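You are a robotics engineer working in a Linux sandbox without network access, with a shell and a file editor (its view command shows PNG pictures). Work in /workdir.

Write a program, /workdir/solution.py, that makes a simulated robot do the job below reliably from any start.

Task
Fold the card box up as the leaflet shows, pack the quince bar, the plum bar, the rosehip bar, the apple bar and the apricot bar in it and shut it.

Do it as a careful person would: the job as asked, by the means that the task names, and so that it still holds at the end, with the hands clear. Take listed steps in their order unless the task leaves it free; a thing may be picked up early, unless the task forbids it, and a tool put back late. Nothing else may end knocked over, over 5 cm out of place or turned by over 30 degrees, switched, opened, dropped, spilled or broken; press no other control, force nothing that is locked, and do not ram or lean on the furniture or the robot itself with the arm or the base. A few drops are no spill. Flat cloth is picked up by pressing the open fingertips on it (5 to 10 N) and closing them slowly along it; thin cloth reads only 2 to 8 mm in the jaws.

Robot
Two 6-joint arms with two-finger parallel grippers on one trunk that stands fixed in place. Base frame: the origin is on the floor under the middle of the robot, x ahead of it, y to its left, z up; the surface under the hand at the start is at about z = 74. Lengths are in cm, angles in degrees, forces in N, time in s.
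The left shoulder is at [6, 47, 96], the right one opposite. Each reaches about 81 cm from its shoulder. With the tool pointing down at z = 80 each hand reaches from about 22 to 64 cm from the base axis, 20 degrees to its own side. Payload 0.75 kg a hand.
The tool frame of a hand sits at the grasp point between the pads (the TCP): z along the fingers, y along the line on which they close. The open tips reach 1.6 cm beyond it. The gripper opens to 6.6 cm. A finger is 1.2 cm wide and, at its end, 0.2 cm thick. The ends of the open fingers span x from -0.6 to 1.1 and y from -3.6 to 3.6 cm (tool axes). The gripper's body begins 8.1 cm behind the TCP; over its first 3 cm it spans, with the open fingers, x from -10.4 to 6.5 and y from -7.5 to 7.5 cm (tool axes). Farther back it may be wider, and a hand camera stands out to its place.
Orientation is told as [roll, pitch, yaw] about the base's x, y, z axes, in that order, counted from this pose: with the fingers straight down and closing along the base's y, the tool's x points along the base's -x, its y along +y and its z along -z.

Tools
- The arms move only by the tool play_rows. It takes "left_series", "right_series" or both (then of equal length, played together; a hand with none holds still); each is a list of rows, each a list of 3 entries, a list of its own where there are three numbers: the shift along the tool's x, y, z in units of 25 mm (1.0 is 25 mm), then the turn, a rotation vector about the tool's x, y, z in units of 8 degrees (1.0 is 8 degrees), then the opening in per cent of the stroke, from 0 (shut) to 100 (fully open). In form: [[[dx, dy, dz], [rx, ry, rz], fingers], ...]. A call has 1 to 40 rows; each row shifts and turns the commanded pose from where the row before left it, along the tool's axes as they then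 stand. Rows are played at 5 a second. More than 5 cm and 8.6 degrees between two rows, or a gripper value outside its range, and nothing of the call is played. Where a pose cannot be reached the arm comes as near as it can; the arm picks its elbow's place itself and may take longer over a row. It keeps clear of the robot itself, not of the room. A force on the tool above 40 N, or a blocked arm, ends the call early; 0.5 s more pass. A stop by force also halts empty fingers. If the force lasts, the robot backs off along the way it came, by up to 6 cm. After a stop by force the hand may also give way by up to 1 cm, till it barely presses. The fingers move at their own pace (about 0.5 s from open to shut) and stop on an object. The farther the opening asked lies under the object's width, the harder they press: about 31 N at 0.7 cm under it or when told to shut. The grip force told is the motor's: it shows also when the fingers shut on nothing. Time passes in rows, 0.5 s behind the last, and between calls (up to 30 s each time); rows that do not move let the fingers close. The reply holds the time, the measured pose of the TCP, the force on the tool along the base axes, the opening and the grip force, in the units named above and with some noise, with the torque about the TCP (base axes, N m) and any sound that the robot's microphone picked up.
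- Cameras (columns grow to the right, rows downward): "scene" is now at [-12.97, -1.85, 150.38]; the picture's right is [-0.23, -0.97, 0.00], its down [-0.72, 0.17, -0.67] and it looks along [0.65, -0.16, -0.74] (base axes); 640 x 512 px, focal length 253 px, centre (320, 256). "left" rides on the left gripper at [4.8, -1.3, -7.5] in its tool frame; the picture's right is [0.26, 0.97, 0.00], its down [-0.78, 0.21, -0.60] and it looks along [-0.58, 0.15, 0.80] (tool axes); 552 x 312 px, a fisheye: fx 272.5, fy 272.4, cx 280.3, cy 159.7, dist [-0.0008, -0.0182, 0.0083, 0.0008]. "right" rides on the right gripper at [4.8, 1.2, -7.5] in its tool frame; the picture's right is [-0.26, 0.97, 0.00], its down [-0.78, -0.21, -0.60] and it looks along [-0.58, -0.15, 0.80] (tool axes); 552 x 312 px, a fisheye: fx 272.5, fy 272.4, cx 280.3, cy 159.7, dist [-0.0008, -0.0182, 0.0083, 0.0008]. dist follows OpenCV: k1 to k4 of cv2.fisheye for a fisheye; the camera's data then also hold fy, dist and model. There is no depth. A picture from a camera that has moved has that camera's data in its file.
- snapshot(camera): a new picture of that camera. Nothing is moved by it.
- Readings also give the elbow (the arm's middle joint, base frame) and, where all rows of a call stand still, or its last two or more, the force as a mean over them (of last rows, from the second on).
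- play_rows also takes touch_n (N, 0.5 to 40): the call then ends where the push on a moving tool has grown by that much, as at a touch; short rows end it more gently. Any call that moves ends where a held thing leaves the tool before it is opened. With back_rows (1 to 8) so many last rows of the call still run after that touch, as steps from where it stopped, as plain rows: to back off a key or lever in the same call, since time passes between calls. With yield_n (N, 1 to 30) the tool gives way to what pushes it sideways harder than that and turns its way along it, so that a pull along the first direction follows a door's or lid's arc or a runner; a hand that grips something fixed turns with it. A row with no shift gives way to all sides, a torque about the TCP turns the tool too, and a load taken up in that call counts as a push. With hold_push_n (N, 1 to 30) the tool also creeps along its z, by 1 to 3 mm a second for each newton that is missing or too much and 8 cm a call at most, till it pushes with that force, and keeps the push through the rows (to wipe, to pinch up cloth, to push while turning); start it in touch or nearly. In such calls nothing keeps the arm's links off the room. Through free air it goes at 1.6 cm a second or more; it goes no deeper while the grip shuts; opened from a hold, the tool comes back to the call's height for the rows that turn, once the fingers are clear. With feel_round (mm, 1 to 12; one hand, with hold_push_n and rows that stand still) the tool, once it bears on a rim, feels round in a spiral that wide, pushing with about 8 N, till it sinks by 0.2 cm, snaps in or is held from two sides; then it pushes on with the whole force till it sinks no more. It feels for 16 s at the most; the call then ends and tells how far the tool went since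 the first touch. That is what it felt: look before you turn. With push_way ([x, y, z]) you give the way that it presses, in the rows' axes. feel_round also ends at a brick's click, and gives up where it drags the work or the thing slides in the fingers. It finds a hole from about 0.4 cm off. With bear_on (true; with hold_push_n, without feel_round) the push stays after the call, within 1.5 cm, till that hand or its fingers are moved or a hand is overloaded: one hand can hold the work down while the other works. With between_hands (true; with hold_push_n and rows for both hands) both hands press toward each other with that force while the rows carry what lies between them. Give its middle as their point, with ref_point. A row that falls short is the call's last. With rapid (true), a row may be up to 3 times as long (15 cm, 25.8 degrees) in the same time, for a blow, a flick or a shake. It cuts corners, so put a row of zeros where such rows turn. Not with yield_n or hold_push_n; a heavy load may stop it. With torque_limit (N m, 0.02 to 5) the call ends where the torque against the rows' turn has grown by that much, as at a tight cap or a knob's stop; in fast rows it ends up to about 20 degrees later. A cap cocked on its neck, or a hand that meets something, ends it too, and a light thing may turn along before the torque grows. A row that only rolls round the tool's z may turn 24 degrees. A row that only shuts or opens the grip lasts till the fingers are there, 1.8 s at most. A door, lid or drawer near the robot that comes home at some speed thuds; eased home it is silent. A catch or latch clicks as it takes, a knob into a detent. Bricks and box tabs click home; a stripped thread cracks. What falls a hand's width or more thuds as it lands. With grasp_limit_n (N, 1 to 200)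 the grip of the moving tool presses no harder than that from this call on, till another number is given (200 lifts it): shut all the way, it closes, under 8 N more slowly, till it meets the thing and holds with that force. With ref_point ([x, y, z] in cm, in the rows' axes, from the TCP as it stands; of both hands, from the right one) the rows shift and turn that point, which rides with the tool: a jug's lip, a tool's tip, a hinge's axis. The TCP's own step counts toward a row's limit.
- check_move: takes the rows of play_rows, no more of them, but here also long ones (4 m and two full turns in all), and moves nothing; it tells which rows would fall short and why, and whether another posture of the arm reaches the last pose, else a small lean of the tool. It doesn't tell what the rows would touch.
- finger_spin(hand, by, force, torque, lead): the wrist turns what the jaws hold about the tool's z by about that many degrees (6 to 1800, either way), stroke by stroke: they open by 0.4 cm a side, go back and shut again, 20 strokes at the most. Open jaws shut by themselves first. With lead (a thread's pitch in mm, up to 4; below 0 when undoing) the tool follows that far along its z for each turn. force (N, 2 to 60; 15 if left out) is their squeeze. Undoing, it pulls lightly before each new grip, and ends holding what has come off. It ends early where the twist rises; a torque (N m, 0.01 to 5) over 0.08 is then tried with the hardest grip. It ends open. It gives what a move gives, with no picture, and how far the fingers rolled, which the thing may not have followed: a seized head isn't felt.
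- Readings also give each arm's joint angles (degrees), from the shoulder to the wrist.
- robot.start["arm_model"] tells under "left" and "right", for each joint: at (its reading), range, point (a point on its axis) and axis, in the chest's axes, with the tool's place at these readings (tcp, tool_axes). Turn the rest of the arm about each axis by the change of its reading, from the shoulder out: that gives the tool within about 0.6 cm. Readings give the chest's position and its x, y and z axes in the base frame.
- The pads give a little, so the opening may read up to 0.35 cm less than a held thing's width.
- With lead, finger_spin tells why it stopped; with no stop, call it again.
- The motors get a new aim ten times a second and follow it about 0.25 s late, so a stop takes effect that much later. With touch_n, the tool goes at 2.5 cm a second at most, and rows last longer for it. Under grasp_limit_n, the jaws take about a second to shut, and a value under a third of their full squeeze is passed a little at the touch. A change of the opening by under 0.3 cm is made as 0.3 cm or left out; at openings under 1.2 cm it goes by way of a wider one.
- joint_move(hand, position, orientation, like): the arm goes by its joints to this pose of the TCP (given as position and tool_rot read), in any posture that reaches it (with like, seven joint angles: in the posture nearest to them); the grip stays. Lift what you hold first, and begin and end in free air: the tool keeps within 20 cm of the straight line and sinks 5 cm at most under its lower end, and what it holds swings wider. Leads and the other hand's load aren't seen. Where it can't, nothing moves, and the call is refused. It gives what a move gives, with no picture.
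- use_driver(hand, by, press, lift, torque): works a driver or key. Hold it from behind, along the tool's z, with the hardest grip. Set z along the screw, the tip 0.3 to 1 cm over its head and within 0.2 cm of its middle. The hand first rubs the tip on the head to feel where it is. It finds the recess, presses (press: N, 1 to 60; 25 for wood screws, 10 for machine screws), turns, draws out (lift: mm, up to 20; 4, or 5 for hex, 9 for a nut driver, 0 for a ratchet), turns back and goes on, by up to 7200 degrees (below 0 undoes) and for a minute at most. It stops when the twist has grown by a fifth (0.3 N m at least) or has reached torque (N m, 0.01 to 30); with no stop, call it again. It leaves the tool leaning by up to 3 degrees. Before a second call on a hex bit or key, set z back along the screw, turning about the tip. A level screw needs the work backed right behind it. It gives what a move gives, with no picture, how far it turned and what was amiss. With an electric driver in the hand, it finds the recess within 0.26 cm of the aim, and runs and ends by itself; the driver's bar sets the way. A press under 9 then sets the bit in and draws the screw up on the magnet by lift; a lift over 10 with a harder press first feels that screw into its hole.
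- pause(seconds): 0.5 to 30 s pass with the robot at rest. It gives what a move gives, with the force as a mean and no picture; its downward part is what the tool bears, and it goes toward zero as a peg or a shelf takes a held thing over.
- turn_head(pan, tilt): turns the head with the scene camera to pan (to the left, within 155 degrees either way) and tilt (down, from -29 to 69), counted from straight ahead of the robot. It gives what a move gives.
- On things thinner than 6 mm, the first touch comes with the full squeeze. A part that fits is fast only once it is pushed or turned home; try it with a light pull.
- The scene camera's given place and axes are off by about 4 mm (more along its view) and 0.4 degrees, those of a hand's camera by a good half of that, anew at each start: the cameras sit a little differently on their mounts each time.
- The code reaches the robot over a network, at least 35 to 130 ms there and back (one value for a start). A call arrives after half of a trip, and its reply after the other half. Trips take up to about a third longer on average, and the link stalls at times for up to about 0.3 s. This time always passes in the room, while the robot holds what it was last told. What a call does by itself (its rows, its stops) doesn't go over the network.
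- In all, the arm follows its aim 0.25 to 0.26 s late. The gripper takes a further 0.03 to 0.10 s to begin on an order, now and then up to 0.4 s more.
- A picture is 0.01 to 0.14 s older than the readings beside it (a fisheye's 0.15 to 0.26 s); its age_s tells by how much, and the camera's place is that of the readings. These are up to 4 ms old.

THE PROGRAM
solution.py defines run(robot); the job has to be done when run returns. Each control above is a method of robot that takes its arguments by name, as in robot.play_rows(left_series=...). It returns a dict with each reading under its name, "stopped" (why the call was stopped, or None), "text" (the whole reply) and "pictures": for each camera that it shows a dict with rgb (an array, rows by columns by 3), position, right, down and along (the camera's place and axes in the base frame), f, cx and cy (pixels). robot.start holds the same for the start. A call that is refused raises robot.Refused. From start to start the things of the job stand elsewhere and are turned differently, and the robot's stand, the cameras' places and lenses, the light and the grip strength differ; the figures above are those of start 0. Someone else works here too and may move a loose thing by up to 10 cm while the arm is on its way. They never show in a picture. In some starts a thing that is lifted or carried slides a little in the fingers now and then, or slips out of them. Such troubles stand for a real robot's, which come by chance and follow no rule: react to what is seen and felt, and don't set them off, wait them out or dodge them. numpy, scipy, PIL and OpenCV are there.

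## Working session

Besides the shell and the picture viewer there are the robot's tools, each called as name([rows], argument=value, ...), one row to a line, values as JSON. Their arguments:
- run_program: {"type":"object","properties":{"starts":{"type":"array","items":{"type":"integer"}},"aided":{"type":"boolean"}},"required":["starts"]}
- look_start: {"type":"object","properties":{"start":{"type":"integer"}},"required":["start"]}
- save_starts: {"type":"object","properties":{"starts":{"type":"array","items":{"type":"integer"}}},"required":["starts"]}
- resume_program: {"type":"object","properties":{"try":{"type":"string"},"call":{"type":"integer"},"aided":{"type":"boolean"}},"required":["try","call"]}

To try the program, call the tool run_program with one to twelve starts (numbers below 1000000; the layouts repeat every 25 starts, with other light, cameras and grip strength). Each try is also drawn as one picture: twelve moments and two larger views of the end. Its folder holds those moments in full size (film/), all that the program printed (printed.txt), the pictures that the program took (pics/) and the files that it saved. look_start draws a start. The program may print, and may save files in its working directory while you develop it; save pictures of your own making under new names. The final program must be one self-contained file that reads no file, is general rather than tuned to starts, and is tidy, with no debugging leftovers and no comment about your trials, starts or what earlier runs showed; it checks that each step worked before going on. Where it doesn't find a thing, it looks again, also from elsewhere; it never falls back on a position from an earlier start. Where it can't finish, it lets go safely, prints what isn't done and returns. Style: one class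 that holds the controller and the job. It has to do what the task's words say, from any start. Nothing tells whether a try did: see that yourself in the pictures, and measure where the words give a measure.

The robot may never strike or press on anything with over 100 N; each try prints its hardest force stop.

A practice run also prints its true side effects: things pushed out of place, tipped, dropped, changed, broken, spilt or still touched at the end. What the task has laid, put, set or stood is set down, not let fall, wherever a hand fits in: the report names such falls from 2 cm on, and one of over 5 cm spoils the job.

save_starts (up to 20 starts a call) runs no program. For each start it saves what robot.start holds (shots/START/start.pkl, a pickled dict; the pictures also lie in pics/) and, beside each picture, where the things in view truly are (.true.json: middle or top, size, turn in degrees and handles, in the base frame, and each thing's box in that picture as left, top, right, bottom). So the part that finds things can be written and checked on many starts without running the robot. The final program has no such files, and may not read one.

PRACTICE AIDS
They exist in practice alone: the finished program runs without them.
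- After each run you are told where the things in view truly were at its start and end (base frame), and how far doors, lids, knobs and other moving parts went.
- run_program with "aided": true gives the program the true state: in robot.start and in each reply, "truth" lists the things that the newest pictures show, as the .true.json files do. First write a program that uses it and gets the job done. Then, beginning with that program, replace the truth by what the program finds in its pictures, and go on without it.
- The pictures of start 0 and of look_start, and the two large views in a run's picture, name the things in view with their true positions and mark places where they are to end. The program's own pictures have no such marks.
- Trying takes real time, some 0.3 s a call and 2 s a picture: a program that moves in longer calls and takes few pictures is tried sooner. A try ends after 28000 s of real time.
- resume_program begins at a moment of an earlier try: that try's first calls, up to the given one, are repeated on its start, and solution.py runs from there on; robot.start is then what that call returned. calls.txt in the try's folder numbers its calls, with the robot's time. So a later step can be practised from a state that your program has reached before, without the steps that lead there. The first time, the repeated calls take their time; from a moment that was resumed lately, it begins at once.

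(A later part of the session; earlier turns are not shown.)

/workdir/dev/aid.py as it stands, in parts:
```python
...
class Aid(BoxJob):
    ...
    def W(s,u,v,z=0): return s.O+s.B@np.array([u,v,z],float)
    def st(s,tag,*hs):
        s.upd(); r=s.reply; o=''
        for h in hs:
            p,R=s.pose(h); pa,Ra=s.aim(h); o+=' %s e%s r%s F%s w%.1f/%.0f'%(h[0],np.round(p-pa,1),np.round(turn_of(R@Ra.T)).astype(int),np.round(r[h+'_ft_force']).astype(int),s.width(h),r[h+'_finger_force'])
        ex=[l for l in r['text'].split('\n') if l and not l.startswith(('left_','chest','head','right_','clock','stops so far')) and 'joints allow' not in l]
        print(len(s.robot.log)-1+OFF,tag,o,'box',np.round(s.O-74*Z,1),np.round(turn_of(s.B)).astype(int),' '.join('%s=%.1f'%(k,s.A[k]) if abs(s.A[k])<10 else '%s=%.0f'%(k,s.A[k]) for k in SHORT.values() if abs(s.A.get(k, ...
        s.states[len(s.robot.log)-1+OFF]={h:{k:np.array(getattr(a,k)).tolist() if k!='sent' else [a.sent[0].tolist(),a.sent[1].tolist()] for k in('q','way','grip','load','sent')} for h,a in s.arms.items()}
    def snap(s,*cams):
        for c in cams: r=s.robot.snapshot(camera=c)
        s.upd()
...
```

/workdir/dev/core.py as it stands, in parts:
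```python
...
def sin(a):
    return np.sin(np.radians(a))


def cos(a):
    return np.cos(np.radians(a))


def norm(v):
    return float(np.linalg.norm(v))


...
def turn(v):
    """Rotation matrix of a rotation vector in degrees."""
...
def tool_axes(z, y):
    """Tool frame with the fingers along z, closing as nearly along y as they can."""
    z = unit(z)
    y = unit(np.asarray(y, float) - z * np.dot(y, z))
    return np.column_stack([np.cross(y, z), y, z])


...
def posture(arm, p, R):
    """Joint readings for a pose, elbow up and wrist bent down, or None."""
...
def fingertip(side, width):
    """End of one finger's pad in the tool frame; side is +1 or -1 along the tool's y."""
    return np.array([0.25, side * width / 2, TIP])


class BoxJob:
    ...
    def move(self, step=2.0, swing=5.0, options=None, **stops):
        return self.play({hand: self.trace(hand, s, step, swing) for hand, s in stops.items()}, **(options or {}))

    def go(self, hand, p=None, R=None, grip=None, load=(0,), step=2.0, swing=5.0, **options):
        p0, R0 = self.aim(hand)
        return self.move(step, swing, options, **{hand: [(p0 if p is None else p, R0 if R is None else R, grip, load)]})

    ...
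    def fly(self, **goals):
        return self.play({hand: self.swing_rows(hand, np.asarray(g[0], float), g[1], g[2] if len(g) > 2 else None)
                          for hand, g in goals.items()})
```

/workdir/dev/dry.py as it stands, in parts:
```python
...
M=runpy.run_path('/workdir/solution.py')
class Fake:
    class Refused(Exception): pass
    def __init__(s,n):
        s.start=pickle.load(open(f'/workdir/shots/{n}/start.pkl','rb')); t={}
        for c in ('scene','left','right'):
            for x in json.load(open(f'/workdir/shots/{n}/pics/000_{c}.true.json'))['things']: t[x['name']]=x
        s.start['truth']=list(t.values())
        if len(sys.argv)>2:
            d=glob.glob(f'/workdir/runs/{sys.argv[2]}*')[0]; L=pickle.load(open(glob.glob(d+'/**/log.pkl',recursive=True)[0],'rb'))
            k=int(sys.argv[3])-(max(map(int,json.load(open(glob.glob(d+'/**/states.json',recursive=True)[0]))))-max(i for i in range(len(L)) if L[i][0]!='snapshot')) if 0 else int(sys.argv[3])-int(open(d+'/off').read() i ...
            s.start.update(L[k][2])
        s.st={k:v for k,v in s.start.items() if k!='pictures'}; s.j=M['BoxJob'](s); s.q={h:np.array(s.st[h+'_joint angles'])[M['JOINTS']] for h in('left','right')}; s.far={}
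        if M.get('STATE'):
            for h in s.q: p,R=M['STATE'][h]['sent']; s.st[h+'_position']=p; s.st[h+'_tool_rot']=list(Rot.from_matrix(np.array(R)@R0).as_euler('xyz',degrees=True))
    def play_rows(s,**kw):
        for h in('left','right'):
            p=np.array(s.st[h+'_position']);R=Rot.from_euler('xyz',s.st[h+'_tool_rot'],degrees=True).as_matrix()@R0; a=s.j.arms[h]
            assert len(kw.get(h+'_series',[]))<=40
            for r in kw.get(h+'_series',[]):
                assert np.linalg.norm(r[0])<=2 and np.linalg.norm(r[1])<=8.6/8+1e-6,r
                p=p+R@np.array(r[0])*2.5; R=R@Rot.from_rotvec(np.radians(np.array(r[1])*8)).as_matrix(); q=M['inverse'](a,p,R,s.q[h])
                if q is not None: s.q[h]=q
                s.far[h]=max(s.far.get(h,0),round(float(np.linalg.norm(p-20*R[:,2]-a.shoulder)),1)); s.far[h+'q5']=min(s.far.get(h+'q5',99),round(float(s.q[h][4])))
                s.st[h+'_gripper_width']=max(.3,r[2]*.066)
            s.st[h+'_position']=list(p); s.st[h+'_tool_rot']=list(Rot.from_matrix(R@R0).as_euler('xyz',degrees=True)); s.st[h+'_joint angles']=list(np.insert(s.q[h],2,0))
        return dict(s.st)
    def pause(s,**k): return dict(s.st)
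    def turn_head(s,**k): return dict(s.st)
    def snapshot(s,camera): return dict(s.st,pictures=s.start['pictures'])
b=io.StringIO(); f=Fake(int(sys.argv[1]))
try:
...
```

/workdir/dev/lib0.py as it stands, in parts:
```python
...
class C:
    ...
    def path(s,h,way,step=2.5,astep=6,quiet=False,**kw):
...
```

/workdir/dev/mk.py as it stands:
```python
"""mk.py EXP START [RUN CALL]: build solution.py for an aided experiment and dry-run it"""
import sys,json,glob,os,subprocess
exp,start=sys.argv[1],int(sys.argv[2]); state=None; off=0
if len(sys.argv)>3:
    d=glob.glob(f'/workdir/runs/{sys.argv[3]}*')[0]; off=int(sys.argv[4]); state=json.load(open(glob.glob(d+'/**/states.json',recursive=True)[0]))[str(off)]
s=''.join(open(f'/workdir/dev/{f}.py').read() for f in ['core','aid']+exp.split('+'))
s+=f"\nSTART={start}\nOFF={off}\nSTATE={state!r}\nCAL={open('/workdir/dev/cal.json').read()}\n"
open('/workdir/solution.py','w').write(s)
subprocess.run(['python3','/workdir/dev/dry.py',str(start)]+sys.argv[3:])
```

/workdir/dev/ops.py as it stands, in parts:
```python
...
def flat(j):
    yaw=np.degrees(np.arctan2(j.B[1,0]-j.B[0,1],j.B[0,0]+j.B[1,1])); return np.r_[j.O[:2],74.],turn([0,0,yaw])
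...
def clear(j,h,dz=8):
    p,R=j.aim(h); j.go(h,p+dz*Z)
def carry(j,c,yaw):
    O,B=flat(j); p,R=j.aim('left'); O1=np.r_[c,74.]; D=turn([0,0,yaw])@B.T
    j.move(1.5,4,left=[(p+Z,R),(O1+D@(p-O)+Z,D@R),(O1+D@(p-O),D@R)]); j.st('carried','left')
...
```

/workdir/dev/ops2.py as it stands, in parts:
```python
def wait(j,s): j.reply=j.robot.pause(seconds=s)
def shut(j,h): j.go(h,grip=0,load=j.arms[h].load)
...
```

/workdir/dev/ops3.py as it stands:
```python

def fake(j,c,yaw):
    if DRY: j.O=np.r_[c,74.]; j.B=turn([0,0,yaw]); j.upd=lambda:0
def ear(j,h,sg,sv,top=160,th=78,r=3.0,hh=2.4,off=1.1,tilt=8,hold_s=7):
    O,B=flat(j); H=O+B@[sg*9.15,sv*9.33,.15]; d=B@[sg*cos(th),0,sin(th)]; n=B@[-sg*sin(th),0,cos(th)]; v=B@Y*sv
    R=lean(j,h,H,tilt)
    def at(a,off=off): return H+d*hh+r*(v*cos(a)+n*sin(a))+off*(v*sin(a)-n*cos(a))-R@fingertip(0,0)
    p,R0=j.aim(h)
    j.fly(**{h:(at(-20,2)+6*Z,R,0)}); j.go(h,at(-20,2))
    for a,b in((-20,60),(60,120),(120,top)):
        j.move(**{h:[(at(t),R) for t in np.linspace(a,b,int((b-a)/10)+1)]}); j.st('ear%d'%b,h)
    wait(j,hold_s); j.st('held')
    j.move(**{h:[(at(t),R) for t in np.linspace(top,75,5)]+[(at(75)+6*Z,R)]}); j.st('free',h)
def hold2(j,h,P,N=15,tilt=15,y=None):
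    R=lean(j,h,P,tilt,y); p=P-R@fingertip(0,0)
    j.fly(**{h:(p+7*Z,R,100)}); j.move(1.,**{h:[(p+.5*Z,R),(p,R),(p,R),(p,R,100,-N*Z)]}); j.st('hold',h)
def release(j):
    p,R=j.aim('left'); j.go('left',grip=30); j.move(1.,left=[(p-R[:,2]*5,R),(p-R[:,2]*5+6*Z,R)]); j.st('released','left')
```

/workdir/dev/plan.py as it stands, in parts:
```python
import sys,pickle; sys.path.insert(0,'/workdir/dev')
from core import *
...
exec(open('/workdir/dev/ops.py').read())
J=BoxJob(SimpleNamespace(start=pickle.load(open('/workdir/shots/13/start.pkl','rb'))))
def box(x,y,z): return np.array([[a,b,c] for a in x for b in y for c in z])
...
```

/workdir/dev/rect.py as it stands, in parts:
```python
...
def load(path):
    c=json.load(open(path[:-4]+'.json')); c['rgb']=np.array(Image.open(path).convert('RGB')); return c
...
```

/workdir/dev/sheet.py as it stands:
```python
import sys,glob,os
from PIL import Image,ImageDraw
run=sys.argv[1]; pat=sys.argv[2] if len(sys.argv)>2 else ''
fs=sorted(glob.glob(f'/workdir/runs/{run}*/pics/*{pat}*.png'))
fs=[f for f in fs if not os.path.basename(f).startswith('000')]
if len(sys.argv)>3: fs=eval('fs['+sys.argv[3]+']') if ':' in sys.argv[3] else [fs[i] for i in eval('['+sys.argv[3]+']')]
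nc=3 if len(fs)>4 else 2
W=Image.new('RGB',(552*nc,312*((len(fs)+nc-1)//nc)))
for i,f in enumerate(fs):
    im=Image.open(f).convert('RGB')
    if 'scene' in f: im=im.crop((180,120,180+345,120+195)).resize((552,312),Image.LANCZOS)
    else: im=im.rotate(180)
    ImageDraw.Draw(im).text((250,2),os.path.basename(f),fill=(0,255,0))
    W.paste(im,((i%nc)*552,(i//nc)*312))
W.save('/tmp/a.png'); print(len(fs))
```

```bash
cd /workdir; python3 - <<'E'
s=open('dev/dry.py').read()
s=s.replace("class Fake:","""def spheres(p,R,w,a,q):
    S=[(0,y*(w/2+o),z,r) for y in(-1,1) for o,z,r in((.3,.8,.7),(.7,-2,1.4),(1.2,-5,2.3))]+[(0,y,-8.7,2.3) for y in(-6,-3,0,3,6)]+[(-6,0,-11.8,3),(-9.3,0,-11.8,3),(4.5,0,-8.3,2.3),(0,0,-12,3.5),(0,0,-16,3.5),(0,0,-20,3.5)]
    S=np.array(S); P=p+S[:,:3]@R.T
    rot,sh=np.eye(3),np.zeros(3)
    for i in range(2):
        pt=rot@a.points[i]+sh; rot=rot@M['turn'](a.axes[i]*(q[i]-a.q0[i])); sh=pt-rot@a.points[i]
    el=rot@a.points[2]+sh; wr=p-20*R[:,2]
    return np.vstack([P,[wr+(el-wr)*t for t in(.2,.4,.6,.8)]]),np.r_[S[:,3],3,3,3,3]
class Fake:""")
s=s.replace("""    def play_rows(s,**kw):
        for h in('left','right'):""","""    def play_rows(s,**kw):
        s.n=getattr(s,'n',0)+1; T={}
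        for h in('left','right'):""")
s=s.replace("""            assert len(kw.get(h+'_series',[]))<=40
""","""            assert len(kw.get(h+'_series',[]))<=40
            T[h]=[spheres(p,R,s.st[h+'_gripper_width'],a,s.q[h])]
""")
s=s.replace("""                s.st[h+'_gripper_width']=max(.3,r[2]*.066)
""","""                s.st[h+'_gripper_width']=max(.3,r[2]*.066); T[h].append(spheres(p,R,r[2]*.066,a,s.q[h]))
                if np.linalg.norm(p-20*R[:,2]-a.shoulder)>57: s.warn('far '+h,57-np.linalg.norm(p-20*R[:,2]-a.shoulder))
                if s.q[h][4]<12: s.warn('q5 '+h,s.q[h][4])
""")
s=s.replace("""        return dict(s.st)
    def pause""","""        for i in range(max(map(len,T.values()))):
            (P,r),(Q,t)=[T[h][min(i,len(T[h])-1)] for h in T]; d=(np.linalg.norm(P[:,None]-Q,axis=2)-r[:,None]-t).min()
            if d<2: s.warn('hands',d)
            for h,(P,r) in (('left',(P,r)),('right',(Q,t))):
                d=(np.hypot(np.maximum(P[:,0]-18,0),np.maximum(P[:,2]-83,0))-r).min()
                if d<1.5: s.warn('deck '+h,d)
        return dict(s.st)
    def warn(s,k,d):
        fr=[f for f in traceback.extract_stack() if 'solution' in f.filename and f.name not in('run','g','play','move','go','fly','<module>')]
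        k=k+' @'+'/'.join('%s:%d'%(f.name,f.lineno) for f in fr[-2:]); W[k]=min(W.get(k,99),round(float(d),1))
    def pause""")
s=s.replace("b=io.StringIO();","W={}; b=io.StringIO();")
s+="for k,v in W.items(): print('  WARN',k,v)\n"
open('dev/dry.py','w').write(s)
E
python3 dev/mk.py ops+ops2+ops3+f7 13 040 46
```

```text
dry ok 15 lines {'right': 44.9, 'rightq5': 15, 'left': 52.6, 'leftq5': 41}
  WARN deck right @main:372/ear:359 -0.9
  WARN deck right @main:372/ear:361 -1.0
```

```bash
cd /workdir; cat >> dev/ops3.py <<'E'
def front_ear(j,sg,top=155,th=76,r=3.0,hh=2.3,off=1.0,hold_s=7):
    h='left'; O,B=flat(j); H=O+B@[sg*9.15,9.33,.15]; d=B@[sg*cos(th),0,sin(th)]; n=B@[-sg*sin(th),0,cos(th)]; v=B@Y; u=B@X*sg
    R=tool_axes(-Z+u*.14-v*.22,-B@X); outer=-sg
    def at(a,off=off): return H+d*hh+r*(v*cos(a)+n*sin(a))+off*(v*sin(a)-n*cos(a))-R@fingertip(outer,6.6)
    press=lambda x,z=.3: O+B@[sg*x,12.3,z]-R@fingertip(-outer,6.6)
    j.fly(left=(press(5.6,7),R,100)); j.move(1.,left=[(press(5.6,1.5),R),(press(5.6),R,100,-4*Z)]); j.st('press',h)
    j.move(.4,left=[(press(2.),R,100,-4*Z-3*u)]); j.st('slid',h)
    for a,b in((45,100),(100,top)):
        j.move(**{h:[(at(t),R) for t in np.linspace(a,b,int((b-a)/10)+1)]}); j.st('ear%d'%b,h)
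    wait(j,hold_s); j.st('held')
    j.move(**{h:[(at(t),R) for t in np.linspace(top,75,5)]+[(at(75)+6*Z,R)]}); j.st('free',h)
def front(j,r=2.8):
    h='left'; O,B=flat(j); v=B@Y
    def at(y,z,phi,w):
        R=tool_axes(-v*sin(phi)-Z*cos(phi),v*cos(phi)-Z*sin(phi)); return O+B@[0,y,z]-R@fingertip(-1,w),R,w/.066
    pol=lambda r,a,phi:at(9.67+r*cos(a),.15+r*sin(a),phi,0)
    arc=lambda a,phi,w:at(9.3+r*cos(a)+.3*sin(a),4.3+r*sin(a)-.3*cos(a),phi,w)
    j.fly(left=at(20.5,6,48,0)); j.move(1.,left=[at(20.5,.7,48,0),at(17.3,.7,48,0)]); j.st('under',h)
    j.move(left=[pol(np.interp(a,(4,50,85),(7.6,6.8,6.8)),a,np.interp(a,(50,85),(48,28))) for a in np.linspace(8,85,12)]); j.st('up',h)
    PHI=((90,180,225,270),(28,10,6,6)); W=((90,140,180,205,225,250,270),(0,3,5,4,3.1,1.9,1.1))
    for a0,a1 in((90,135),(135,180),(180,225),(225,270)):
        j.move(left=[arc(a,np.interp(a,*PHI),np.interp(a,*W)) for a in np.linspace(a0,a1,8)[1:]]); j.st('arc%d'%a1,h,'right')
    j.snap('scene','right'); shut(j,h); j.st('squeeze',h); wait(j,2)
    j.go(h,grip=40); j.st('open',h); clear(j,h)
E
cat > dev/f7.py <<'E'
def main(j):
    j.snap('scene')
    carry(j,(41.5,-17),-5); j.snap('scene'); fake(j,(41.5,-17),-5)
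    ear(j,'right',1,-1,top=150); 
    ear(j,'right',-1,-1,top=150); j.snap('scene')
    carry(j,(37,-7),-5); j.snap('scene'); fake(j,(37,-7),-5)
    hold2(j,'right',j.W(0,-4,.3),tilt=30); release(j); j.snap('scene')
    front_ear(j,-1); j.snap('scene'); front_ear(j,1); j.snap('scene','left')
    front(j); j.snap('scene','left'); j.st('end')
E
python3 dev/mk.py ops+ops2+ops3+f7 13 040 46
```

```text
dry ok 36 lines {'left': 54.2, 'leftq5': 37, 'right': 48.1, 'rightq5': 2}
  WARN q5 right @main:399/hold2:366 2.1
  WARN hands @main:401/front:390 1.2
```

```bash
cd /workdir; for o in "j.W(0,-5,.3),tilt=18" "j.W(0,-5,.3),tilt=15,y=-j.B@X" "j.W(2,-5,.3),tilt=20,y=-j.B@X" ; do sed -i -E "s/hold2\(j,'right',[^;]*\); release/hold2(j,'right',$o); release/" dev/f7.py; echo $o; python3 dev/mk.py ops+ops2+ops3+f7 13 040 46; done
```

```text
j.W(0,-5,.3),tilt=18
dry ok 36 lines {'left': 54.2, 'leftq5': 37, 'right': 48.1, 'rightq5': 20}
  WARN hands @main:400/front_ear:377 1.0
  WARN hands @main:400/front_ear:379 1.0
  WARN hands @main:401/front:390 0.2
  WARN hands @front:391/shut:327 1.5
  WARN hands @main:401/front:392 1.5
  WARN hands @front:392/clear:306 1.4
j.W(0,-5,.3),tilt=15,y=-j.B@X
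dry ok 36 lines {'left': 54.2, 'leftq5': 37, 'right': 48.1, 'rightq5': 20}
  WARN hands @main:400/front_ear:377 -1.6
  WARN hands @main:400/front_ear:379 -1.6
  WARN hands @main:401/front:390 -1.2
  WARN hands @front:391/shut:327 -0.1
  WARN hands @main:401/front:392 -0.1
  WARN hands @front:392/clear:306 -0.1
j.W(2,-5,.3),tilt=20,y=-j.B@X
dry ok 36 lines {'left': 54.2, 'leftq5': 37, 'right': 48.1, 'rightq5': 19}
  WARN hands @main:400/front_ear:377 -0.6
  WARN hands @main:400/front_ear:379 -0.6
  WARN hands @main:401/front:390 -1.5
  WARN hands @front:391/shut:327 -0.1
  WARN hands @main:401/front:392 -0.1
  WARN hands @front:392/clear:306 -0.1
```

```bash
cd /workdir; cat > dev/pl2.py <<'E'
import sys,pickle; sys.path.insert(0,'/workdir/dev')
import core; from core import *
np.set_printoptions(precision=1,suppress=True,linewidth=200)
M=vars(core); src=open('/workdir/dev/dry.py').read(); exec(src[src.index('def spheres'):src.index('class Fake')])
J=BoxJob(SimpleNamespace(start=pickle.load(open('/workdir/shots/13/start.pkl','rb'))))
def S(h,p,R,w):
    a=J.arms[h]; q=posture(a,p,R)
    if q is None: return None
    P,r=spheres(p,R,w,a,q)
    return SimpleNamespace(P=P,r=r,q=q,reach=norm(p-20*R[:,2]-a.shoulder),deck=(np.hypot(np.maximum(P[:,0]-18,0),np.maximum(P[:,2]-83,0))-r).min(),low=(P[6:,2]-r[6:]).min()-74,lim=np.minimum(q-a.limits[:,0],a.limits[:,1]-q).min())
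def gap(a,b): return (np.linalg.norm(a.P[:,None]-b.P,axis=2)-a.r[:,None]-b.r).min()
E
cat > /tmp/s.py <<'E'
exec(open('/workdir/dev/pl2.py').read())
print(J.arms['left'].limits.T)
for yc in (-7,-3,0):
  O=np.array([37,yc,74.]); B=turn([0,0,-5]); v=B@Y; L=[]
  for fl in (1,-1):
    L=[]
    for y,z,phi,w in((6.5,4.6,10,5),(7.1,2.3,6,3),(9,1.5,6,1),(7.3,6.5,19,3)):
        R=tool_axes(-v*sin(phi)-Z*cos(phi),fl*v); L.append(S('left',O+B@[0,y,z]-R@fingertip(-fl,w),R,w))
    for sg in(1,-1):
        R=tool_axes(-Z+B@X*sg*.14-v*.22,-B@X); L.append(S('left',O+B@[sg*7.3,7,2.5]-R@fingertip(-sg,6.6),R,6.6))
    res=[]
    for az in range(0,130,10):
      for tilt in range(10,50,5):
        for f in(1,-1):
          d=turn([0,0,az])@X; R=tool_axes(d*sin(tilt)-Z*cos(tilt),f*np.cross(Z,d)); s=S('right',O+B@[0,-4.5,.3]-R@fingertip(0,0),R,6.6)
          if s and s.q[4]>15 and s.lim>8 and s.low>2: res.append((round(min(gap(s,l) for l in L),1),az,tilt,f,s.q.round()))
    print(yc,fl,[l.q[5].round() for l in L],*sorted(res,key=lambda r:-r[0])[:3],sep='\n   ')
E
python3 /tmp/s.py
```

```text
[[-175. -104.    2. -175. -105. -175.]
 [ 175.   70.  178.  175.  126.  175.]]
-7
   1
   [np.float64(43.0), np.float64(46.0), np.float64(45.0), np.float64(34.0), np.float64(136.0), np.float64(129.0)]
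   (np.float64(6.0), 70, 35, -1, array([ 42.,  32., 119., 101.,  16.,  55.]))
   (np.float64(6.0), 80, 35, -1, array([ 39.,  33., 116.,  84.,  22.,  61.]))
   (np.float64(6.0), 90, 35, -1, array([ 37.,  35., 112.,  72.,  29.,  63.]))
-7
   -1
   [np.float64(-137.0), np.float64(-134.0), np.float64(-134.0), np.float64(-146.0), np.float64(136.0), np.float64(129.0)]
   (np.float64(6.0), 70, 35, -1, array([ 42.,  32., 119., 101.,  16.,  55.]))
   (np.float64(6.0), 80, 35, -1, array([ 39.,  33., 116.,  84.,  22.,  61.]))
   (np.float64(6.0), 90, 35, -1, array([ 37.,  35., 112.,  72.,  29.,  63.]))
-3
   1
   [np.float64(39.0), np.float64(43.0), np.float64(42.0), np.float64(29.0), np.float64(132.0), np.float64(124.0)]
   (np.float64(6.0), 80, 35, -1, array([ 44.,  36., 110.,  78.,  20.,  72.]))
   (np.float64(6.0), 90, 35, -1, array([ 41.,  38., 106.,  68.,  28.,  72.]))
   (np.float64(6.0), 100, 35, -1, array([ 40.,  40., 101.,  60.,  35.,  70.]))
-3
   -1
   [np.float64(-141.0), np.float64(-137.0), np.float64(-138.0), np.float64(-151.0), np.float64(132.0), np.float64(124.0)]
   (np.float64(6.0), 80, 35, -1, array([ 44.,  36., 110.,  78.,  20.,  72.]))
   (np.float64(6.0), 90, 35, -1, array([ 41.,  38., 106.,  68.,  28.,  72.]))
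   (np.float64(6.0), 100, 35, -1, array([ 40.,  40., 101.,  60.,  35.,  70.]))
0
   1
   [np.float64(36.0), np.float64(40.0), np.float64(39.0), np.float64(24.0), np.float64(128.0), np.float64(121.0)]
   (np.float64(6.0), 80, 35, -1, array([ 47.,  39., 104.,  71.,  20.,  82.]))
   (np.float64(6.0), 90, 35, -1, array([ 44.,  40., 101.,  64.,  27.,  79.]))
   (np.float64(6.0), 100, 35, -1, array([43., 42., 96., 57., 35., 76.]))
0
   -1
   [np.float64(-144.0), np.float64(-140.0), np.float64(-141.0), np.float64(-155.0), np.float64(128.0), np.float64(121.0)]
   (np.float64(6.0), 80, 35, -1, array([ 47.,  39., 104.,  71.,  20.,  82.]))
   (np.float64(6.0), 90, 35, -1, array([ 44.,  40., 101.,  64.,  27.,  79.]))
   (np.float64(6.0), 100, 35, -1, array([43., 42., 96., 57., 35., 76.]))
```

```bash
cd /workdir; cat >> dev/ops3.py <<'E'
def hold3(j,v=-4.5,N=15,tilt=30):
    h='right'; O,B=flat(j); R=tool_axes(B@Y*sin(tilt)-Z*cos(tilt),B@X); p=O+B@[0,v,.3]-R@fingertip(0,0)
    j.fly(**{h:(p+8*Z,R,100)}); j.move(1.,**{h:[(p+.5*Z,R),(p,R),(p,R),(p,R,100,-N*Z)]}); j.st('hold',h)
E
sed -i -E "s/hold2\(j,'right',[^;]*\); release/hold3(j); release/" dev/f7.py;  python3 dev/mk.py ops+ops2+ops3+f7 13 040 46
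```

```text
dry ok 36 lines {'left': 54.2, 'leftq5': 37, 'right': 48.1, 'rightq5': 20}
```

resume_program(try="040_start13", call=46, aided=true)

```text
start 13: the program ran to its end; ended at 212 s after 57 calls; force stops 0; side effects: lt box is still touched; picture: runs/042_start13/film.png
truly, at the start (base frame, cm): card box middle [39.9, -11.9, 74.1], turned -167.0 degrees; quince bar middle [30.2, 12.1, 74.9], turned -94.0 degrees; card box inside top [40.0, -12.0, 74.3], turned -167.0 degrees; plum bar middle [52.4, 24.4, 74.9], turned -158.0 degrees; rosehip bar middle [45.9, 14.6, 74.9], turned -54.0 degrees; apple bar middle [32.7, 23.3, 74.9], turned -172.0 degrees; apricot bar middle [59.1, -1.7, 74.9], turned -130.0 degrees; card box right front ear middle [26.3, -2.9, 74.1], turned to 0.0 degrees (shut 90.0, open 0.0); card box front wall middle [37.2, -0.5, 74.1], turned to -0.0 degrees (shut 90.0, open 0.0); card box wall top middle [36.7, 1.9, 74.1], turned to 0.0 degrees (shut 90.0, open 0.0); card box right side middle [29.0, -14.5, 74.1], turned to 0.0 degrees (shut 90.0, open 0.0); card box inner wall middle [36.1, 4.1, 74.1], turned to 0.0 degrees (shut 90.0, open 0.0); card box left front ear middle [48.1, 2.3, 74.1], turned to 0.0 degrees (shut 90.0, open 0.0); card box right back ear middle [31.7, -25.8, 74.1], turned to 0.0 degrees (shut 90.0, open 0.0); card box left side middle [50.8, -9.3, 74.1], turned to 0.0 degrees (shut 90.0, open 0.0); card box back wall middle [42.6, -23.3, 74.1], turned to -0.0 degrees (shut 90.0, open 0.0)
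truly, at the end (base frame, cm): card box middle [35.7, -7.5, 74.1], turned 175.0 degrees; quince bar middle [30.2, 13.2, 74.9], turned -94.0 degrees; card box inside top [35.7, -7.6, 74.3], turned 175.0 degrees; plum bar middle [52.4, 24.4, 74.9], turned -158.0 degrees; rosehip bar middle [45.8, 14.8, 74.9], turned -53.0 degrees; apple bar middle [32.7, 23.3, 74.9], turned -172.0 degrees; apricot bar middle [59.1, -1.7, 74.9], turned -130.0 degrees; card box back wall middle [34.7, -19.2, 74.2], turned to 0.1 degrees (shut 90.0, open 0.0); card box left back ear middle [42.1, -17.6, 76.6], turned to 85.7 degrees (shut 90.0, open 0.0); card box right back ear middle [27.6, -16.6, 76.6], turned to 78.3 degrees (shut 90.0, open 0.0); card box front wall middle [36.7, 4.2, 74.3], turned to 2.9 degrees (shut 90.0, open 0.0); card box right side middle [26.2, -6.7, 76.2], turned to 79.6 degrees (shut 90.0, open 0.0); card box inner wall middle [37.1, 8.6, 75.7], turned to -0.8 degrees (shut 90.0, open 0.0); card box left side middle [45.2, -8.3, 76.2], turned to 77.9 degrees (shut 90.0, open 0.0); card box wall top middle [36.9, 6.5, 74.5], turned to 26.8 degrees (shut 90.0, open 0.0); card box left front ear middle [46.1, 3.5, 76.2], turned to 2.4 degrees (shut 90.0, open 0.0)
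truly, parts that move: card box right front ear turns from 90 (shut) to 0 (open) degrees: 0 at the start, -17.4 to 0 on the way, -7.7 at the end; card box front wall turns from 90 (shut) to 0 (open) degrees: -0 at the start, -0 to 20 on the way, 2.9 at the end; card box wall top turns from 90 (shut) to 0 (open) degrees: 0 at the start, 0 to 26.8 on the way, 26.8 at the end; card box right side turns from 90 (shut) to 0 (open) degrees: 0 at the start, 0 to 92.6 on the way, 79.6 at the end; card box inner wall turns from 90 (shut) to 0 (open) degrees: 0 at the start, -0.8 to 12.4 on the way, -0.8 at the end; card box left front ear turns from 90 (shut) to 0 (open) degrees: 0 at the start, -16.8 to 2.4 on the way, 2.4 at the end; card box right back ear turns from 90 (shut) to 0 (open) degrees: 0 at the start, -0.8 to 133.4 on the way, 78.3 at the end; card box left side turns from 90 (shut) to 0 (open) degrees: 0 at the start, 0 to 92.4 on the way, 77.9 at the end
 -8.4  0. ] [  0   0 -12] R=84 L=72 RF=-2.7 LF=-9.4 RB=78 LB=86 F=2.9 T=11 I=9.0 B=0.3 LW=0.3
81 press  l e[-0.1  0.2  0.1] r[1 1 0] F[-11  10  14] w6.6/0 box [36.9 -8.4  0. ] [  0   0 -12] R=80 L=72 RF=-2.7 LF=-8.9 RB=78 LB=86 F=1.3 T=14 I=11 LW=0.3
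82 slid  l e[0.5 0.2 0.2] r[0 0 1] F[16 -9  1] w6.6/1 box [36.7 -8.3  0. ] [  0   0 -11] R=80 L=92 RF=-2.7 LF=1.3 RB=78 LB=86 F=2.7 T=11 I=9.3 LW=0.3
83 ear100  l e[ 2.   1.5 -0.3] r[0 0 2] F[-4 13  0] w6.6/1 box [36.5 -8.1  0. ] [  0   0 -10] R=80 L=92 RF=-2.7 LF=1.3 RB=78 LB=86 F=2.8 T=10 I=8.3 B=0.3 LW=0.3
84 ear155  l e[ 1.1  0.6 -0.1] r[0 0 1] F[-10  15   4] w6.6/1 box [36.4 -8.1  0. ] [  0   0 -10] R=80 L=92 RF=-2.7 LF=1.2 RB=78 LB=86 F=2.9 T=11 I=8.7 LW=0.3
85 held  box [36.4 -8.1  0. ] [  0   0 -10] R=80 L=92 RF=-2.7 LF=1.0 RB=78 LB=86 F=2.9 T=10 I=8.7 LW=0.3
86 free  l e[ 0.  -0.  -0.4] r[1 0 0] F[-1  0 -5] w6.6/0 box [35.7 -7.4  0. ] [ 0  0 -5] R=80 L=81 RF=-2.7 LF=1.8 RB=78 LB=86 F=2.9 T=10 I=8.7 LW=0.3
90 under  l e[ 0.4  0.1 -0. ] r[0 0 0] F[-8  9  5] w0.0/26 box [35.7 -7.5  0. ] [ 0  0 -5] R=80 L=80 RF=-7.7 LF=2.3 RB=78 LB=86 F=3.0 T=10 I=8.7 LW=0.3
91 up  l e[-0.  -0.2 -0. ] r[0 0 0] F[-8 10  3] w0.0/26 box [35.7 -7.5  0. ] [ 0  0 -5] R=80 L=78 RF=-7.7 LF=2.4 RB=78 LB=86 F=2.9 T=27 I=-0.8 LW=0.3
92 arc135  l e[ 0.1 -0.2 -0.1] r[0 0 0] F[-8 11  1] w2.7/0 r e[0.  0.6 0.2] r[ 0 -1  2] F[-2 -1 16] w6.6/0 box [35.7 -7.5  0. ] [ 0  0 -5] R=80 L=78 RF=-7.7 LF=2.4 RB=78 LB=86 F=2.9 T=27 I=-0.8 LW=0.3
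93 arc180  l e[ 0.2 -0.1 -0.1] r[0 0 0] F[-8 13  2] w5.0/0 r e[0.  0.6 0.2] r[ 0 -1  2] F[-1  0 16] w6.6/0 box [35.7 -7.5  0. ] [ 0  0 -5] R=80 L=78 RF=-7.7 LF=2.4 RB=78 LB=86 F=2.9 T=27 I=-0.8 LW=0.3
94 arc225  l e[ 0.2 -0.1 -0.1] r[0 0 0] F[-9 13  3] w3.1/0 r e[0.  0.6 0.2] r[ 0 -1  2] F[-1 -1 16] w6.6/0 box [35.7 -7.5  0. ] [ 0  0 -5] R=80 L=78 RF=-7.7 LF=2.4 RB=78 LB=86 F=2.9 T=27 I=-0.8 LW=0.3
95 arc270  l e[-0.  -0.1 -0.5] r[0 0 0] F[  9 -14  -5] w1.1/0 r e[0.  0.6 0.2] r[ 0 -1  2] F[-2 -2 15] w6.6/0 box [35.7 -7.5  0. ] [ 0  0 -5] R=80 L=78 RF=-7.7 LF=2.4 RB=78 LB=86 F=2.9 T=27 I=-0.8 LW=0.3
98 squeeze  l e[-0.1  0.1 -0.5] r[0 0 0] F[  6 -10  -6] w0.0/26 box [35.7 -7.5  0. ] [ 0  0 -5] R=80 L=78 RF=-7.7 LF=2.4 RB=78 LB=86 F=2.9 T=27 I=-0.8 LW=0.3
100 open  l e[-0.   0.1 -0.5] r[0 0 0] F[  8 -12  -5] w2.6/0 box [35.7 -7.5  0. ] [ 0  0 -5] R=80 L=78 RF=-7.7 LF=2.4 RB=78 LB=86 F=2.9 T=27 I=-0.8 LW=0.3
103 end  box [35.7 -7.5  0. ] [ 0  0 -5] R=80 L=78 RF=-7.7 LF=2.4 RB=78 LB=86 F=2.9 T=27 I=-0.8 LW=0.3
```

```bash
cd /workdir; head -22 runs/042*/printed.txt | cut -c1-220; python3 dev/sheet.py 042 '' 3:9
```

```text
48 carried  l e[-0.1 -0.3  0.1] r[0 0 0] F[-11   8   7] w0.2/33 box [ 40.9 -16.8   0. ] [ 0  0 -6] R=77 L=77 RF=-13 LF=-13 LB=-0.9 F=18 T=11 I=12
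52 ear60  r e[-0.  0. -0.] r[1 0 0] F[11  2 -4] w0.0/26 box [ 40.4 -16.8   0. ] [ 0  0 -8] R=77 L=91 RF=-13 LF=-17 LB=43 F=18 T=11 I=12 LW=0.3
53 ear120  r e[0.1 0.  0.2] r[0 0 0] F[-9 -7  3] w0.0/25 box [ 40.6 -16.7   0. ] [ 0  0 -8] R=77 L=89 RF=-14 LF=-16 LB=132 F=18 T=11 I=12 LW=0.3
54 ear150  r e[-0.1  0.3  0.1] r[0 0 0] F[-10  -6   2] w0.0/27 box [ 40.7 -16.7   0.1] [ 0  0 -8] R=77 L=72 RF=-13 LF=-12 LB=146 F=18 T=11 I=12 LW=0.3
55 held  box [ 40.8 -16.7   0.1] [ 0  0 -7] R=77 L=72 RF=-13 LF=-12 LB=145 F=18 T=11 I=12 LW=0.3
56 free  r e[-0.2  0.4  0. ] r[1 1 0] F[-1  0 -7] w0.0/26 box [ 40.9 -16.7   0. ] [ 0  0 -7] R=77 L=72 RF=-13 LF=-12 LB=86 F=18 T=11 I=12 LW=0.3
59 ear60  r e[-0.2  0.3  0.2] r[0 1 0] F[-10  -6   4] w0.0/26 box [ 41.9 -16.5   0. ] [ 0  0 -6] R=93 L=72 RF=-17 LF=-12 RB=15 LB=86 F=18 T=11 I=11 LW=0.3
60 ear120  r e[ 0.1 -0.8  0.1] r[ 0  1 -1] F[-10 -15   6] w0.0/26 box [ 42.5 -15.8   0. ] [ 0  0 -6] R=93 L=72 RF=-17 LF=-12 RB=68 LB=86 F=17 T=11 I=12 LW=0.3
61 ear150  r e[ 0.5 -0.8  0.4] r[ 0  0 -1] F[ -7 -16   9] w0.0/25 box [ 42.5 -15.7   0. ] [ 0  0 -7] R=88 L=72 RF=-16 LF=-11 RB=133 LB=86 F=17 T=12 I=12 LW=0.3
62 held  box [ 42.5 -15.6   0. ] [ 0  0 -7] R=89 L=72 RF=-16 LF=-11 RB=133 LB=86 F=17 T=12 I=12 LW=0.3
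63 free  r e[0.1 0.2 0.4] r[1 0 0] F[-1  0 -6] w0.0/26 box [ 41.8 -16.3   0.1] [ 0  0 -7] R=79 L=72 RF=-13 LF=-11 RB=78 LB=86 F=17 T=12 I=12 LW=0.3
65 carried  l e[ 0.1 -0.4  0.3] r[0 0 0] F[-8  4  4] w0.2/33 box [35.8 -7.7  0.2] [ 0  1 -6] R=79 L=72 RF=-14 LF=-12 RB=78 LB=86 F=18 T=11 I=11 B=0.3 LW=0.3
68 hold  r e[0.1 0.4 0.2] r[ 0 -1  1] F[-4 -1 16] w6.6/0 box [35.9 -7.6  0. ] [ 0  0 -6] R=77 L=72 RF=-14 LF=-12 RB=78 LB=86 F=20 T=10 I=11 LW=0.3
70 released  l e[ 0.  -0.2  0. ] r[0 0 0] F[-2  0 -6] w2.0/0 box [35.9 -7.6  0. ] [ 0  0 -6] R=77 L=72 RF=-11 LF=-9.4 RB=78 LB=86 F=13 T=1.5 I=1.5 LW=0.3
73 press  l e[ 0.  -0.   0.3] r[0 0 0] F[-2  1 14] w6.5/0 box [35.9 -7.6  0. ] [ 0  0 -6] R=77 L=72 RF=-10 LF=-9.4 RB=78 LB=86 F=4.6 T=12 I=9.3 LW=0.3
74 slid  l e[-0.5 -0.7  0.2] r[ 0 -1 -2] F[-14   6   8] w6.6/1 box [36.1 -7.8  0. ] [ 0  0 -7] R=92 L=72 RF=-3.8 LF=-9.4 RB=78 LB=86 F=3.0 T=14 I=11 LW=0.3
75 ear100  l e[-0.7  0.1 -0.4] r[ 1  0 -1] F[-12  15   3] w6.6/1 box [36.8 -8.3  0.1] [  1   0 -11] R=92 L=72 RF=-3.1 LF=-9.4 RB=78 LB=86 F=3.0 T=11 I=8.5 B=0.5 LW=0.3
76 ear155  l e[ 0.2  0.  -0.1] r[0 0 0] F[-8 12  4] w6.6/0 box [36.9 -8.4  0. ] [  0   0 -12] R=92 L=72 RF=-3.1 LF=-9.4 RB=78 LB=86 F=3.0 T=11 I=8.9 B=0.3 LW=0.3
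77 held  box [36.9 -8.4  0. ] [  0   0 -12] R=92 L=72 RF=-3.3 LF=-9.4 RB=78 LB=86 F=3.0 T=11 I=8.9 LW=0.3
78 free  l e[-0.  -0.2 -0.2] r[0 0 0] F[-1  0 -6] w6.6/0 box [36.9 -8.4  0. ] [  0   0 -12] R=84 L=72 RF=-2.7 LF=-9.4 RB=78 LB=86 F=2.9 T=11 I=9.0 B=0.3 LW=0.3
81 press  l e[-0.1  0.2  0.1] r[1 1 0] F[-11  10  14] w6.6/0 box [36.9 -8.4  0. ] [  0   0 -12] R=80 L=72 RF=-2.7 LF=-8.9 RB=78 LB=86 F=1.3 T=14 I=11 LW=0.3
82 slid  l e[0.5 0.2 0.2] r[0 0 1] F[16 -9  1] w6.6/1 box [36.7 -8.3  0. ] [  0   0 -11] R=80 L=92 RF=-2.7 LF=1.3 RB=78 LB=86 F=2.7 T=11 I=9.3 LW=0.3
6
```

View /tmp/a.png

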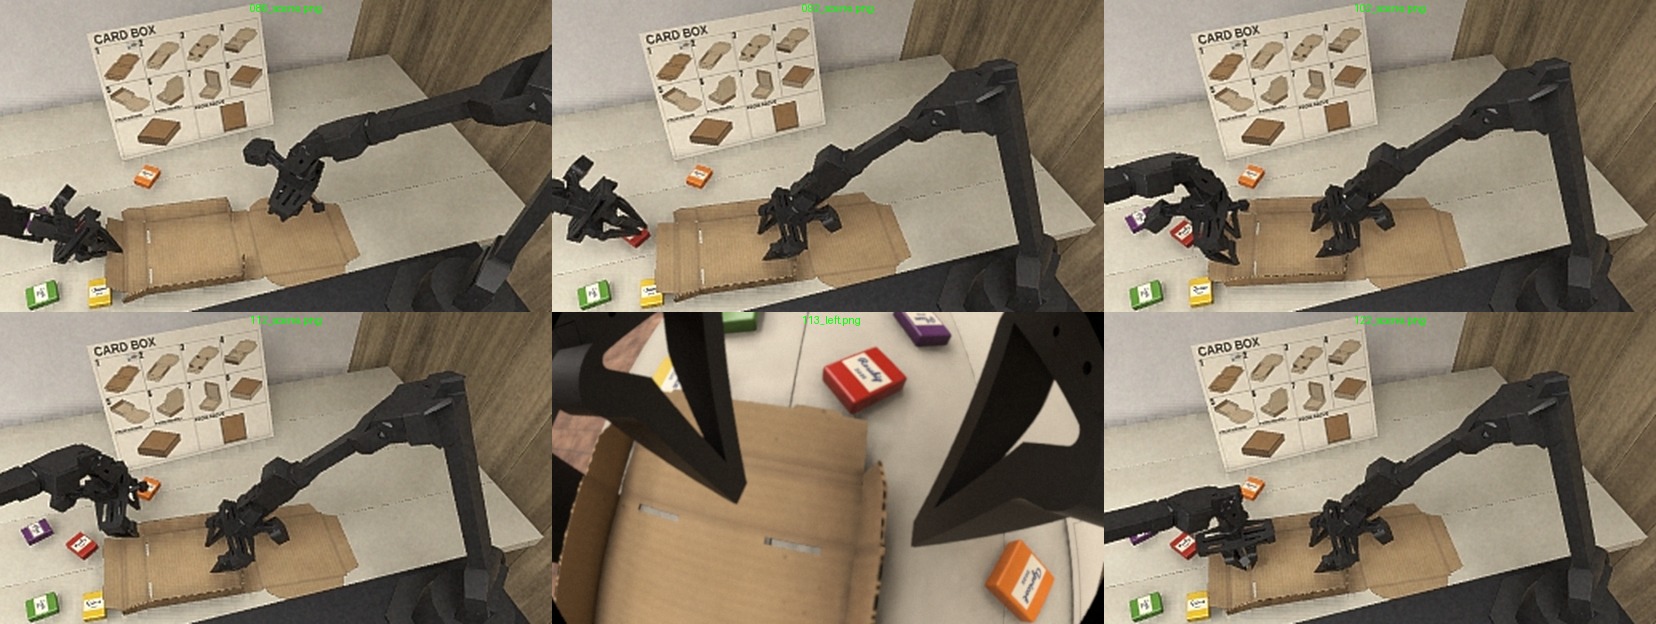

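```bash
cd /workdir
cat > dev/ops4.py <<'E'

def ear_pose(O,B,sg,sv,a,th,flip,beta=0,r=3.7,hh=2.2,up=0):
    H=O+B@[sg*9.15,sv*9.33,.15]; d=B@[sg*cos(th),0,sin(th)]; n=B@[-sg*sin(th),0,cos(th)]; v=B@Y*sv
    e=v*cos(a)+n*sin(a); z=-d*cos(beta)+e*sin(beta); R=tool_axes(z,np.cross(z,e)*flip)
    return H+d*hh+r*e+up*Z-R@fingertip(0,0),R
def ear(j,sg,sv,th=80,flip=1,top=152,beta=0,hold_s=7):
    h='right'; O,B=flat(j); at=lambda a,up=0:ear_pose(O,B,sg,sv,a,th,flip,beta,up=up); a0=-12 if sv>0 else 0
    j.fly(right=(*at(a0,6),55)); j.move(1.5,right=[at(a0)]); j.st('around',h); shut(j,h); j.st('pinch',h)
    if sv>0:
        j.move(.5,right=[at(a0,2)]); j.st('lifted','left',h)
        j.move(right=[at(a,2) for a in np.linspace(a0,30,8)[1:]]); j.st('over','left',h)
        j.move(right=[at(a,np.interp(a,(30,70),(2,0))) for a in np.linspace(30,top,22)[1:]])
    else: j.move(right=[at(a) for a in np.linspace(0,top,26)[1:]])
    j.st('twisted','left',h); wait(j,hold_s)
    j.move(3,8,right=[at(a) for a in np.linspace(top,88,9)[1:]]); j.go(h,grip=20); clear(j,h,5); j.st('free',h)
E
cat > /tmp/s.py <<'E'
exec(open('/workdir/dev/pl2.py').read()); exec(open('/workdir/dev/ops4.py').read())
def handle(O,B):
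    v=B@Y; R=tool_axes(-v*cos(42)-Z*sin(42),-Z); return S('left',O+B@[1,14.5,1.8]-R@fingertip(0,0),R,.3)
for sg,ths in((1,(84,)),(-1,(80,))):
  out=[]
  for x in(34,36,38,40,42,44):
    for y in(-14,-17,-20,-23):
      for yaw in(5,-5,-15,-25):
        O=np.array([x,y,74.]); B=turn([0,0,yaw]); L=handle(O,B)
        if L is None or L.reach>56: continue
        tot=[]
        for sv in(1,-1):
          best=(-99,)
          for flip in(1,-1):
            ss=[S('right',*ear_pose(O,B,sg,sv,a,ths[0],flip),2) for a in(-12,30,70,110,152)]
            if any(s is None for s in ss) or np.abs(np.diff([s.q[5] for s in ss])).max()>90: continue
            m=dict(reach=56.5-max(s.reach for s in ss),deck=min(s.deck for s in ss)-1.5,lim=(min(s.lim for s in ss)-6)/3,q5=(min(s.q[4] for s in ss)-14)/3,gap=min(gap(s,L) for s in ss)-1.5)
            k=min(m,key=m.get)
            if m[k]>best[0]: best=(round(m[k],1),k,flip)
          tot.append(best)
        out.append((min(t[0] for t in tot),x,y,yaw,round(L.reach,1),tot))
  print(sg,*[str(o).replace('np.float64','') for o in sorted(out,key=lambda o:-o[0])[:8]],sep='\n')
E
python3 /tmp/s.py
```

```text
1
((-0.5), 34, -20, 5, 45.5, [((-0.5), 'gap', 1), ((10.0), 'lim', 1)])
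((-0.5), 34, -20, -5, 49.0, [((-0.5), 'gap', 1), ((11.0), 'lim', 1)])
((-0.5), 34, -20, -15, 53.3, [((-0.5), 'gap', 1), ((10.2), 'q5', 1)])
((-0.5), 34, -23, 5, 47.9, [((-0.5), 'gap', 1), ((10.5), 'lim', 1)])
((-0.5), 34, -23, -5, 51.2, [((-0.5), 'gap', 1), ((10.9), 'q5', 1)])
((-0.5), 34, -23, -15, 55.5, [((-0.5), 'gap', 1), ((9.9), 'q5', 1)])
((-0.5), 36, -23, 5, 49.1, [((-0.5), 'gap', 1), ((9.6), 'lim', 1)])
((-0.5), 36, -23, -5, 52.5, [((-0.5), 'gap', 1), ((10.7), 'lim', 1)])
-1
((-0.5), 40, -14, 5, 45.0, [((-0.5), 'gap', -1), ((1.9), 'deck', -1)])
((-0.5), 40, -17, 5, 47.1, [((-0.5), 'gap', -1), ((1.9), 'deck', -1)])
((-0.5), 40, -17, -5, 51.0, [((-0.5), 'gap', -1), ((-0.1), 'lim', -1)])
((-0.5), 40, -20, 5, 49.2, [((-0.5), 'gap', -1), ((1.2), 'q5', -1)])
((-0.5), 40, -20, -5, 53.1, [((-0.5), 'gap', -1), ((0.1), 'deck', -1)])
((-0.5), 40, -23, 5, 51.5, [((-0.5), 'gap', -1), ((0.5), 'q5', -1)])
((-0.5), 40, -23, -5, 55.2, [((-0.5), 'gap', -1), ((0.1), 'deck', -1)])
((-0.5), 42, -14, 5, 46.4, [((-0.5), 'gap', -1), ((3.1), 'q5', -1)])
```

```bash
cd /workdir; cat > dev/f7.py <<'E'
def main(j):
    j.snap('scene')
    ear(j,1,1,84,1); j.snap('scene'); ear(j,1,-1,84,1)
    carry(j,(42,-17),0); j.snap('scene'); fake(j,(42,-17),0)
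    ear(j,-1,1,80,-1); j.snap('scene'); ear(j,-1,-1,80,-1); j.snap('scene')
    carry(j,(37,-10),-5); j.snap('scene'); fake(j,(37,-10),-5)
    hold3(j); release(j); j.snap('scene')
    front(j); j.snap('scene','left'); j.st('end')
E
python3 dev/mk.py ops+ops2+ops3+ops4+f7 13 040 46
```

```text
dry ok 34 lines {'right': 59.1, 'rightq5': 22, 'left': 56.5, 'leftq5': 35}
  WARN far right @main:413/ear:403 -2.1
  WARN hands @main:413/ear:403 2.0
  WARN far right @ear:403/shut:327 -1.5
  WARN far right @main:413/ear:405 -1.8
  WARN hands @main:413/ear:405 1.8
  WARN far right @main:413/ear:406 -1.5
  WARN hands @main:413/ear:406 1.0
  WARN hands @main:413/ear:407 0.7
  WARN hands @main:413/ear:410 1.7
  WARN hands @main:415/ear:407 0.6
```

```bash
cd /workdir; sed -i "s/    ear(j,1,1,84,1); j.snap/    carry(j,(35,-21.5),-10); j.snap('scene'); fake(j,(35,-21.5),-10)\n    ear(j,1,1,84,1); j.snap/" dev/f7.py; python3 dev/mk.py ops+ops2+ops3+ops4+f7 13 040 46
```

```text
dry ok 35 lines {'left': 56.5, 'leftq5': 35, 'right': 56.9, 'rightq5': 22}
  WARN hands @main:414/ear:403 2.0
  WARN hands @main:414/ear:405 1.8
  WARN hands @main:414/ear:406 1.0
  WARN hands @main:414/ear:407 0.7
  WARN hands @main:414/ear:410 1.8
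  WARN hands @main:416/ear:407 0.6
```

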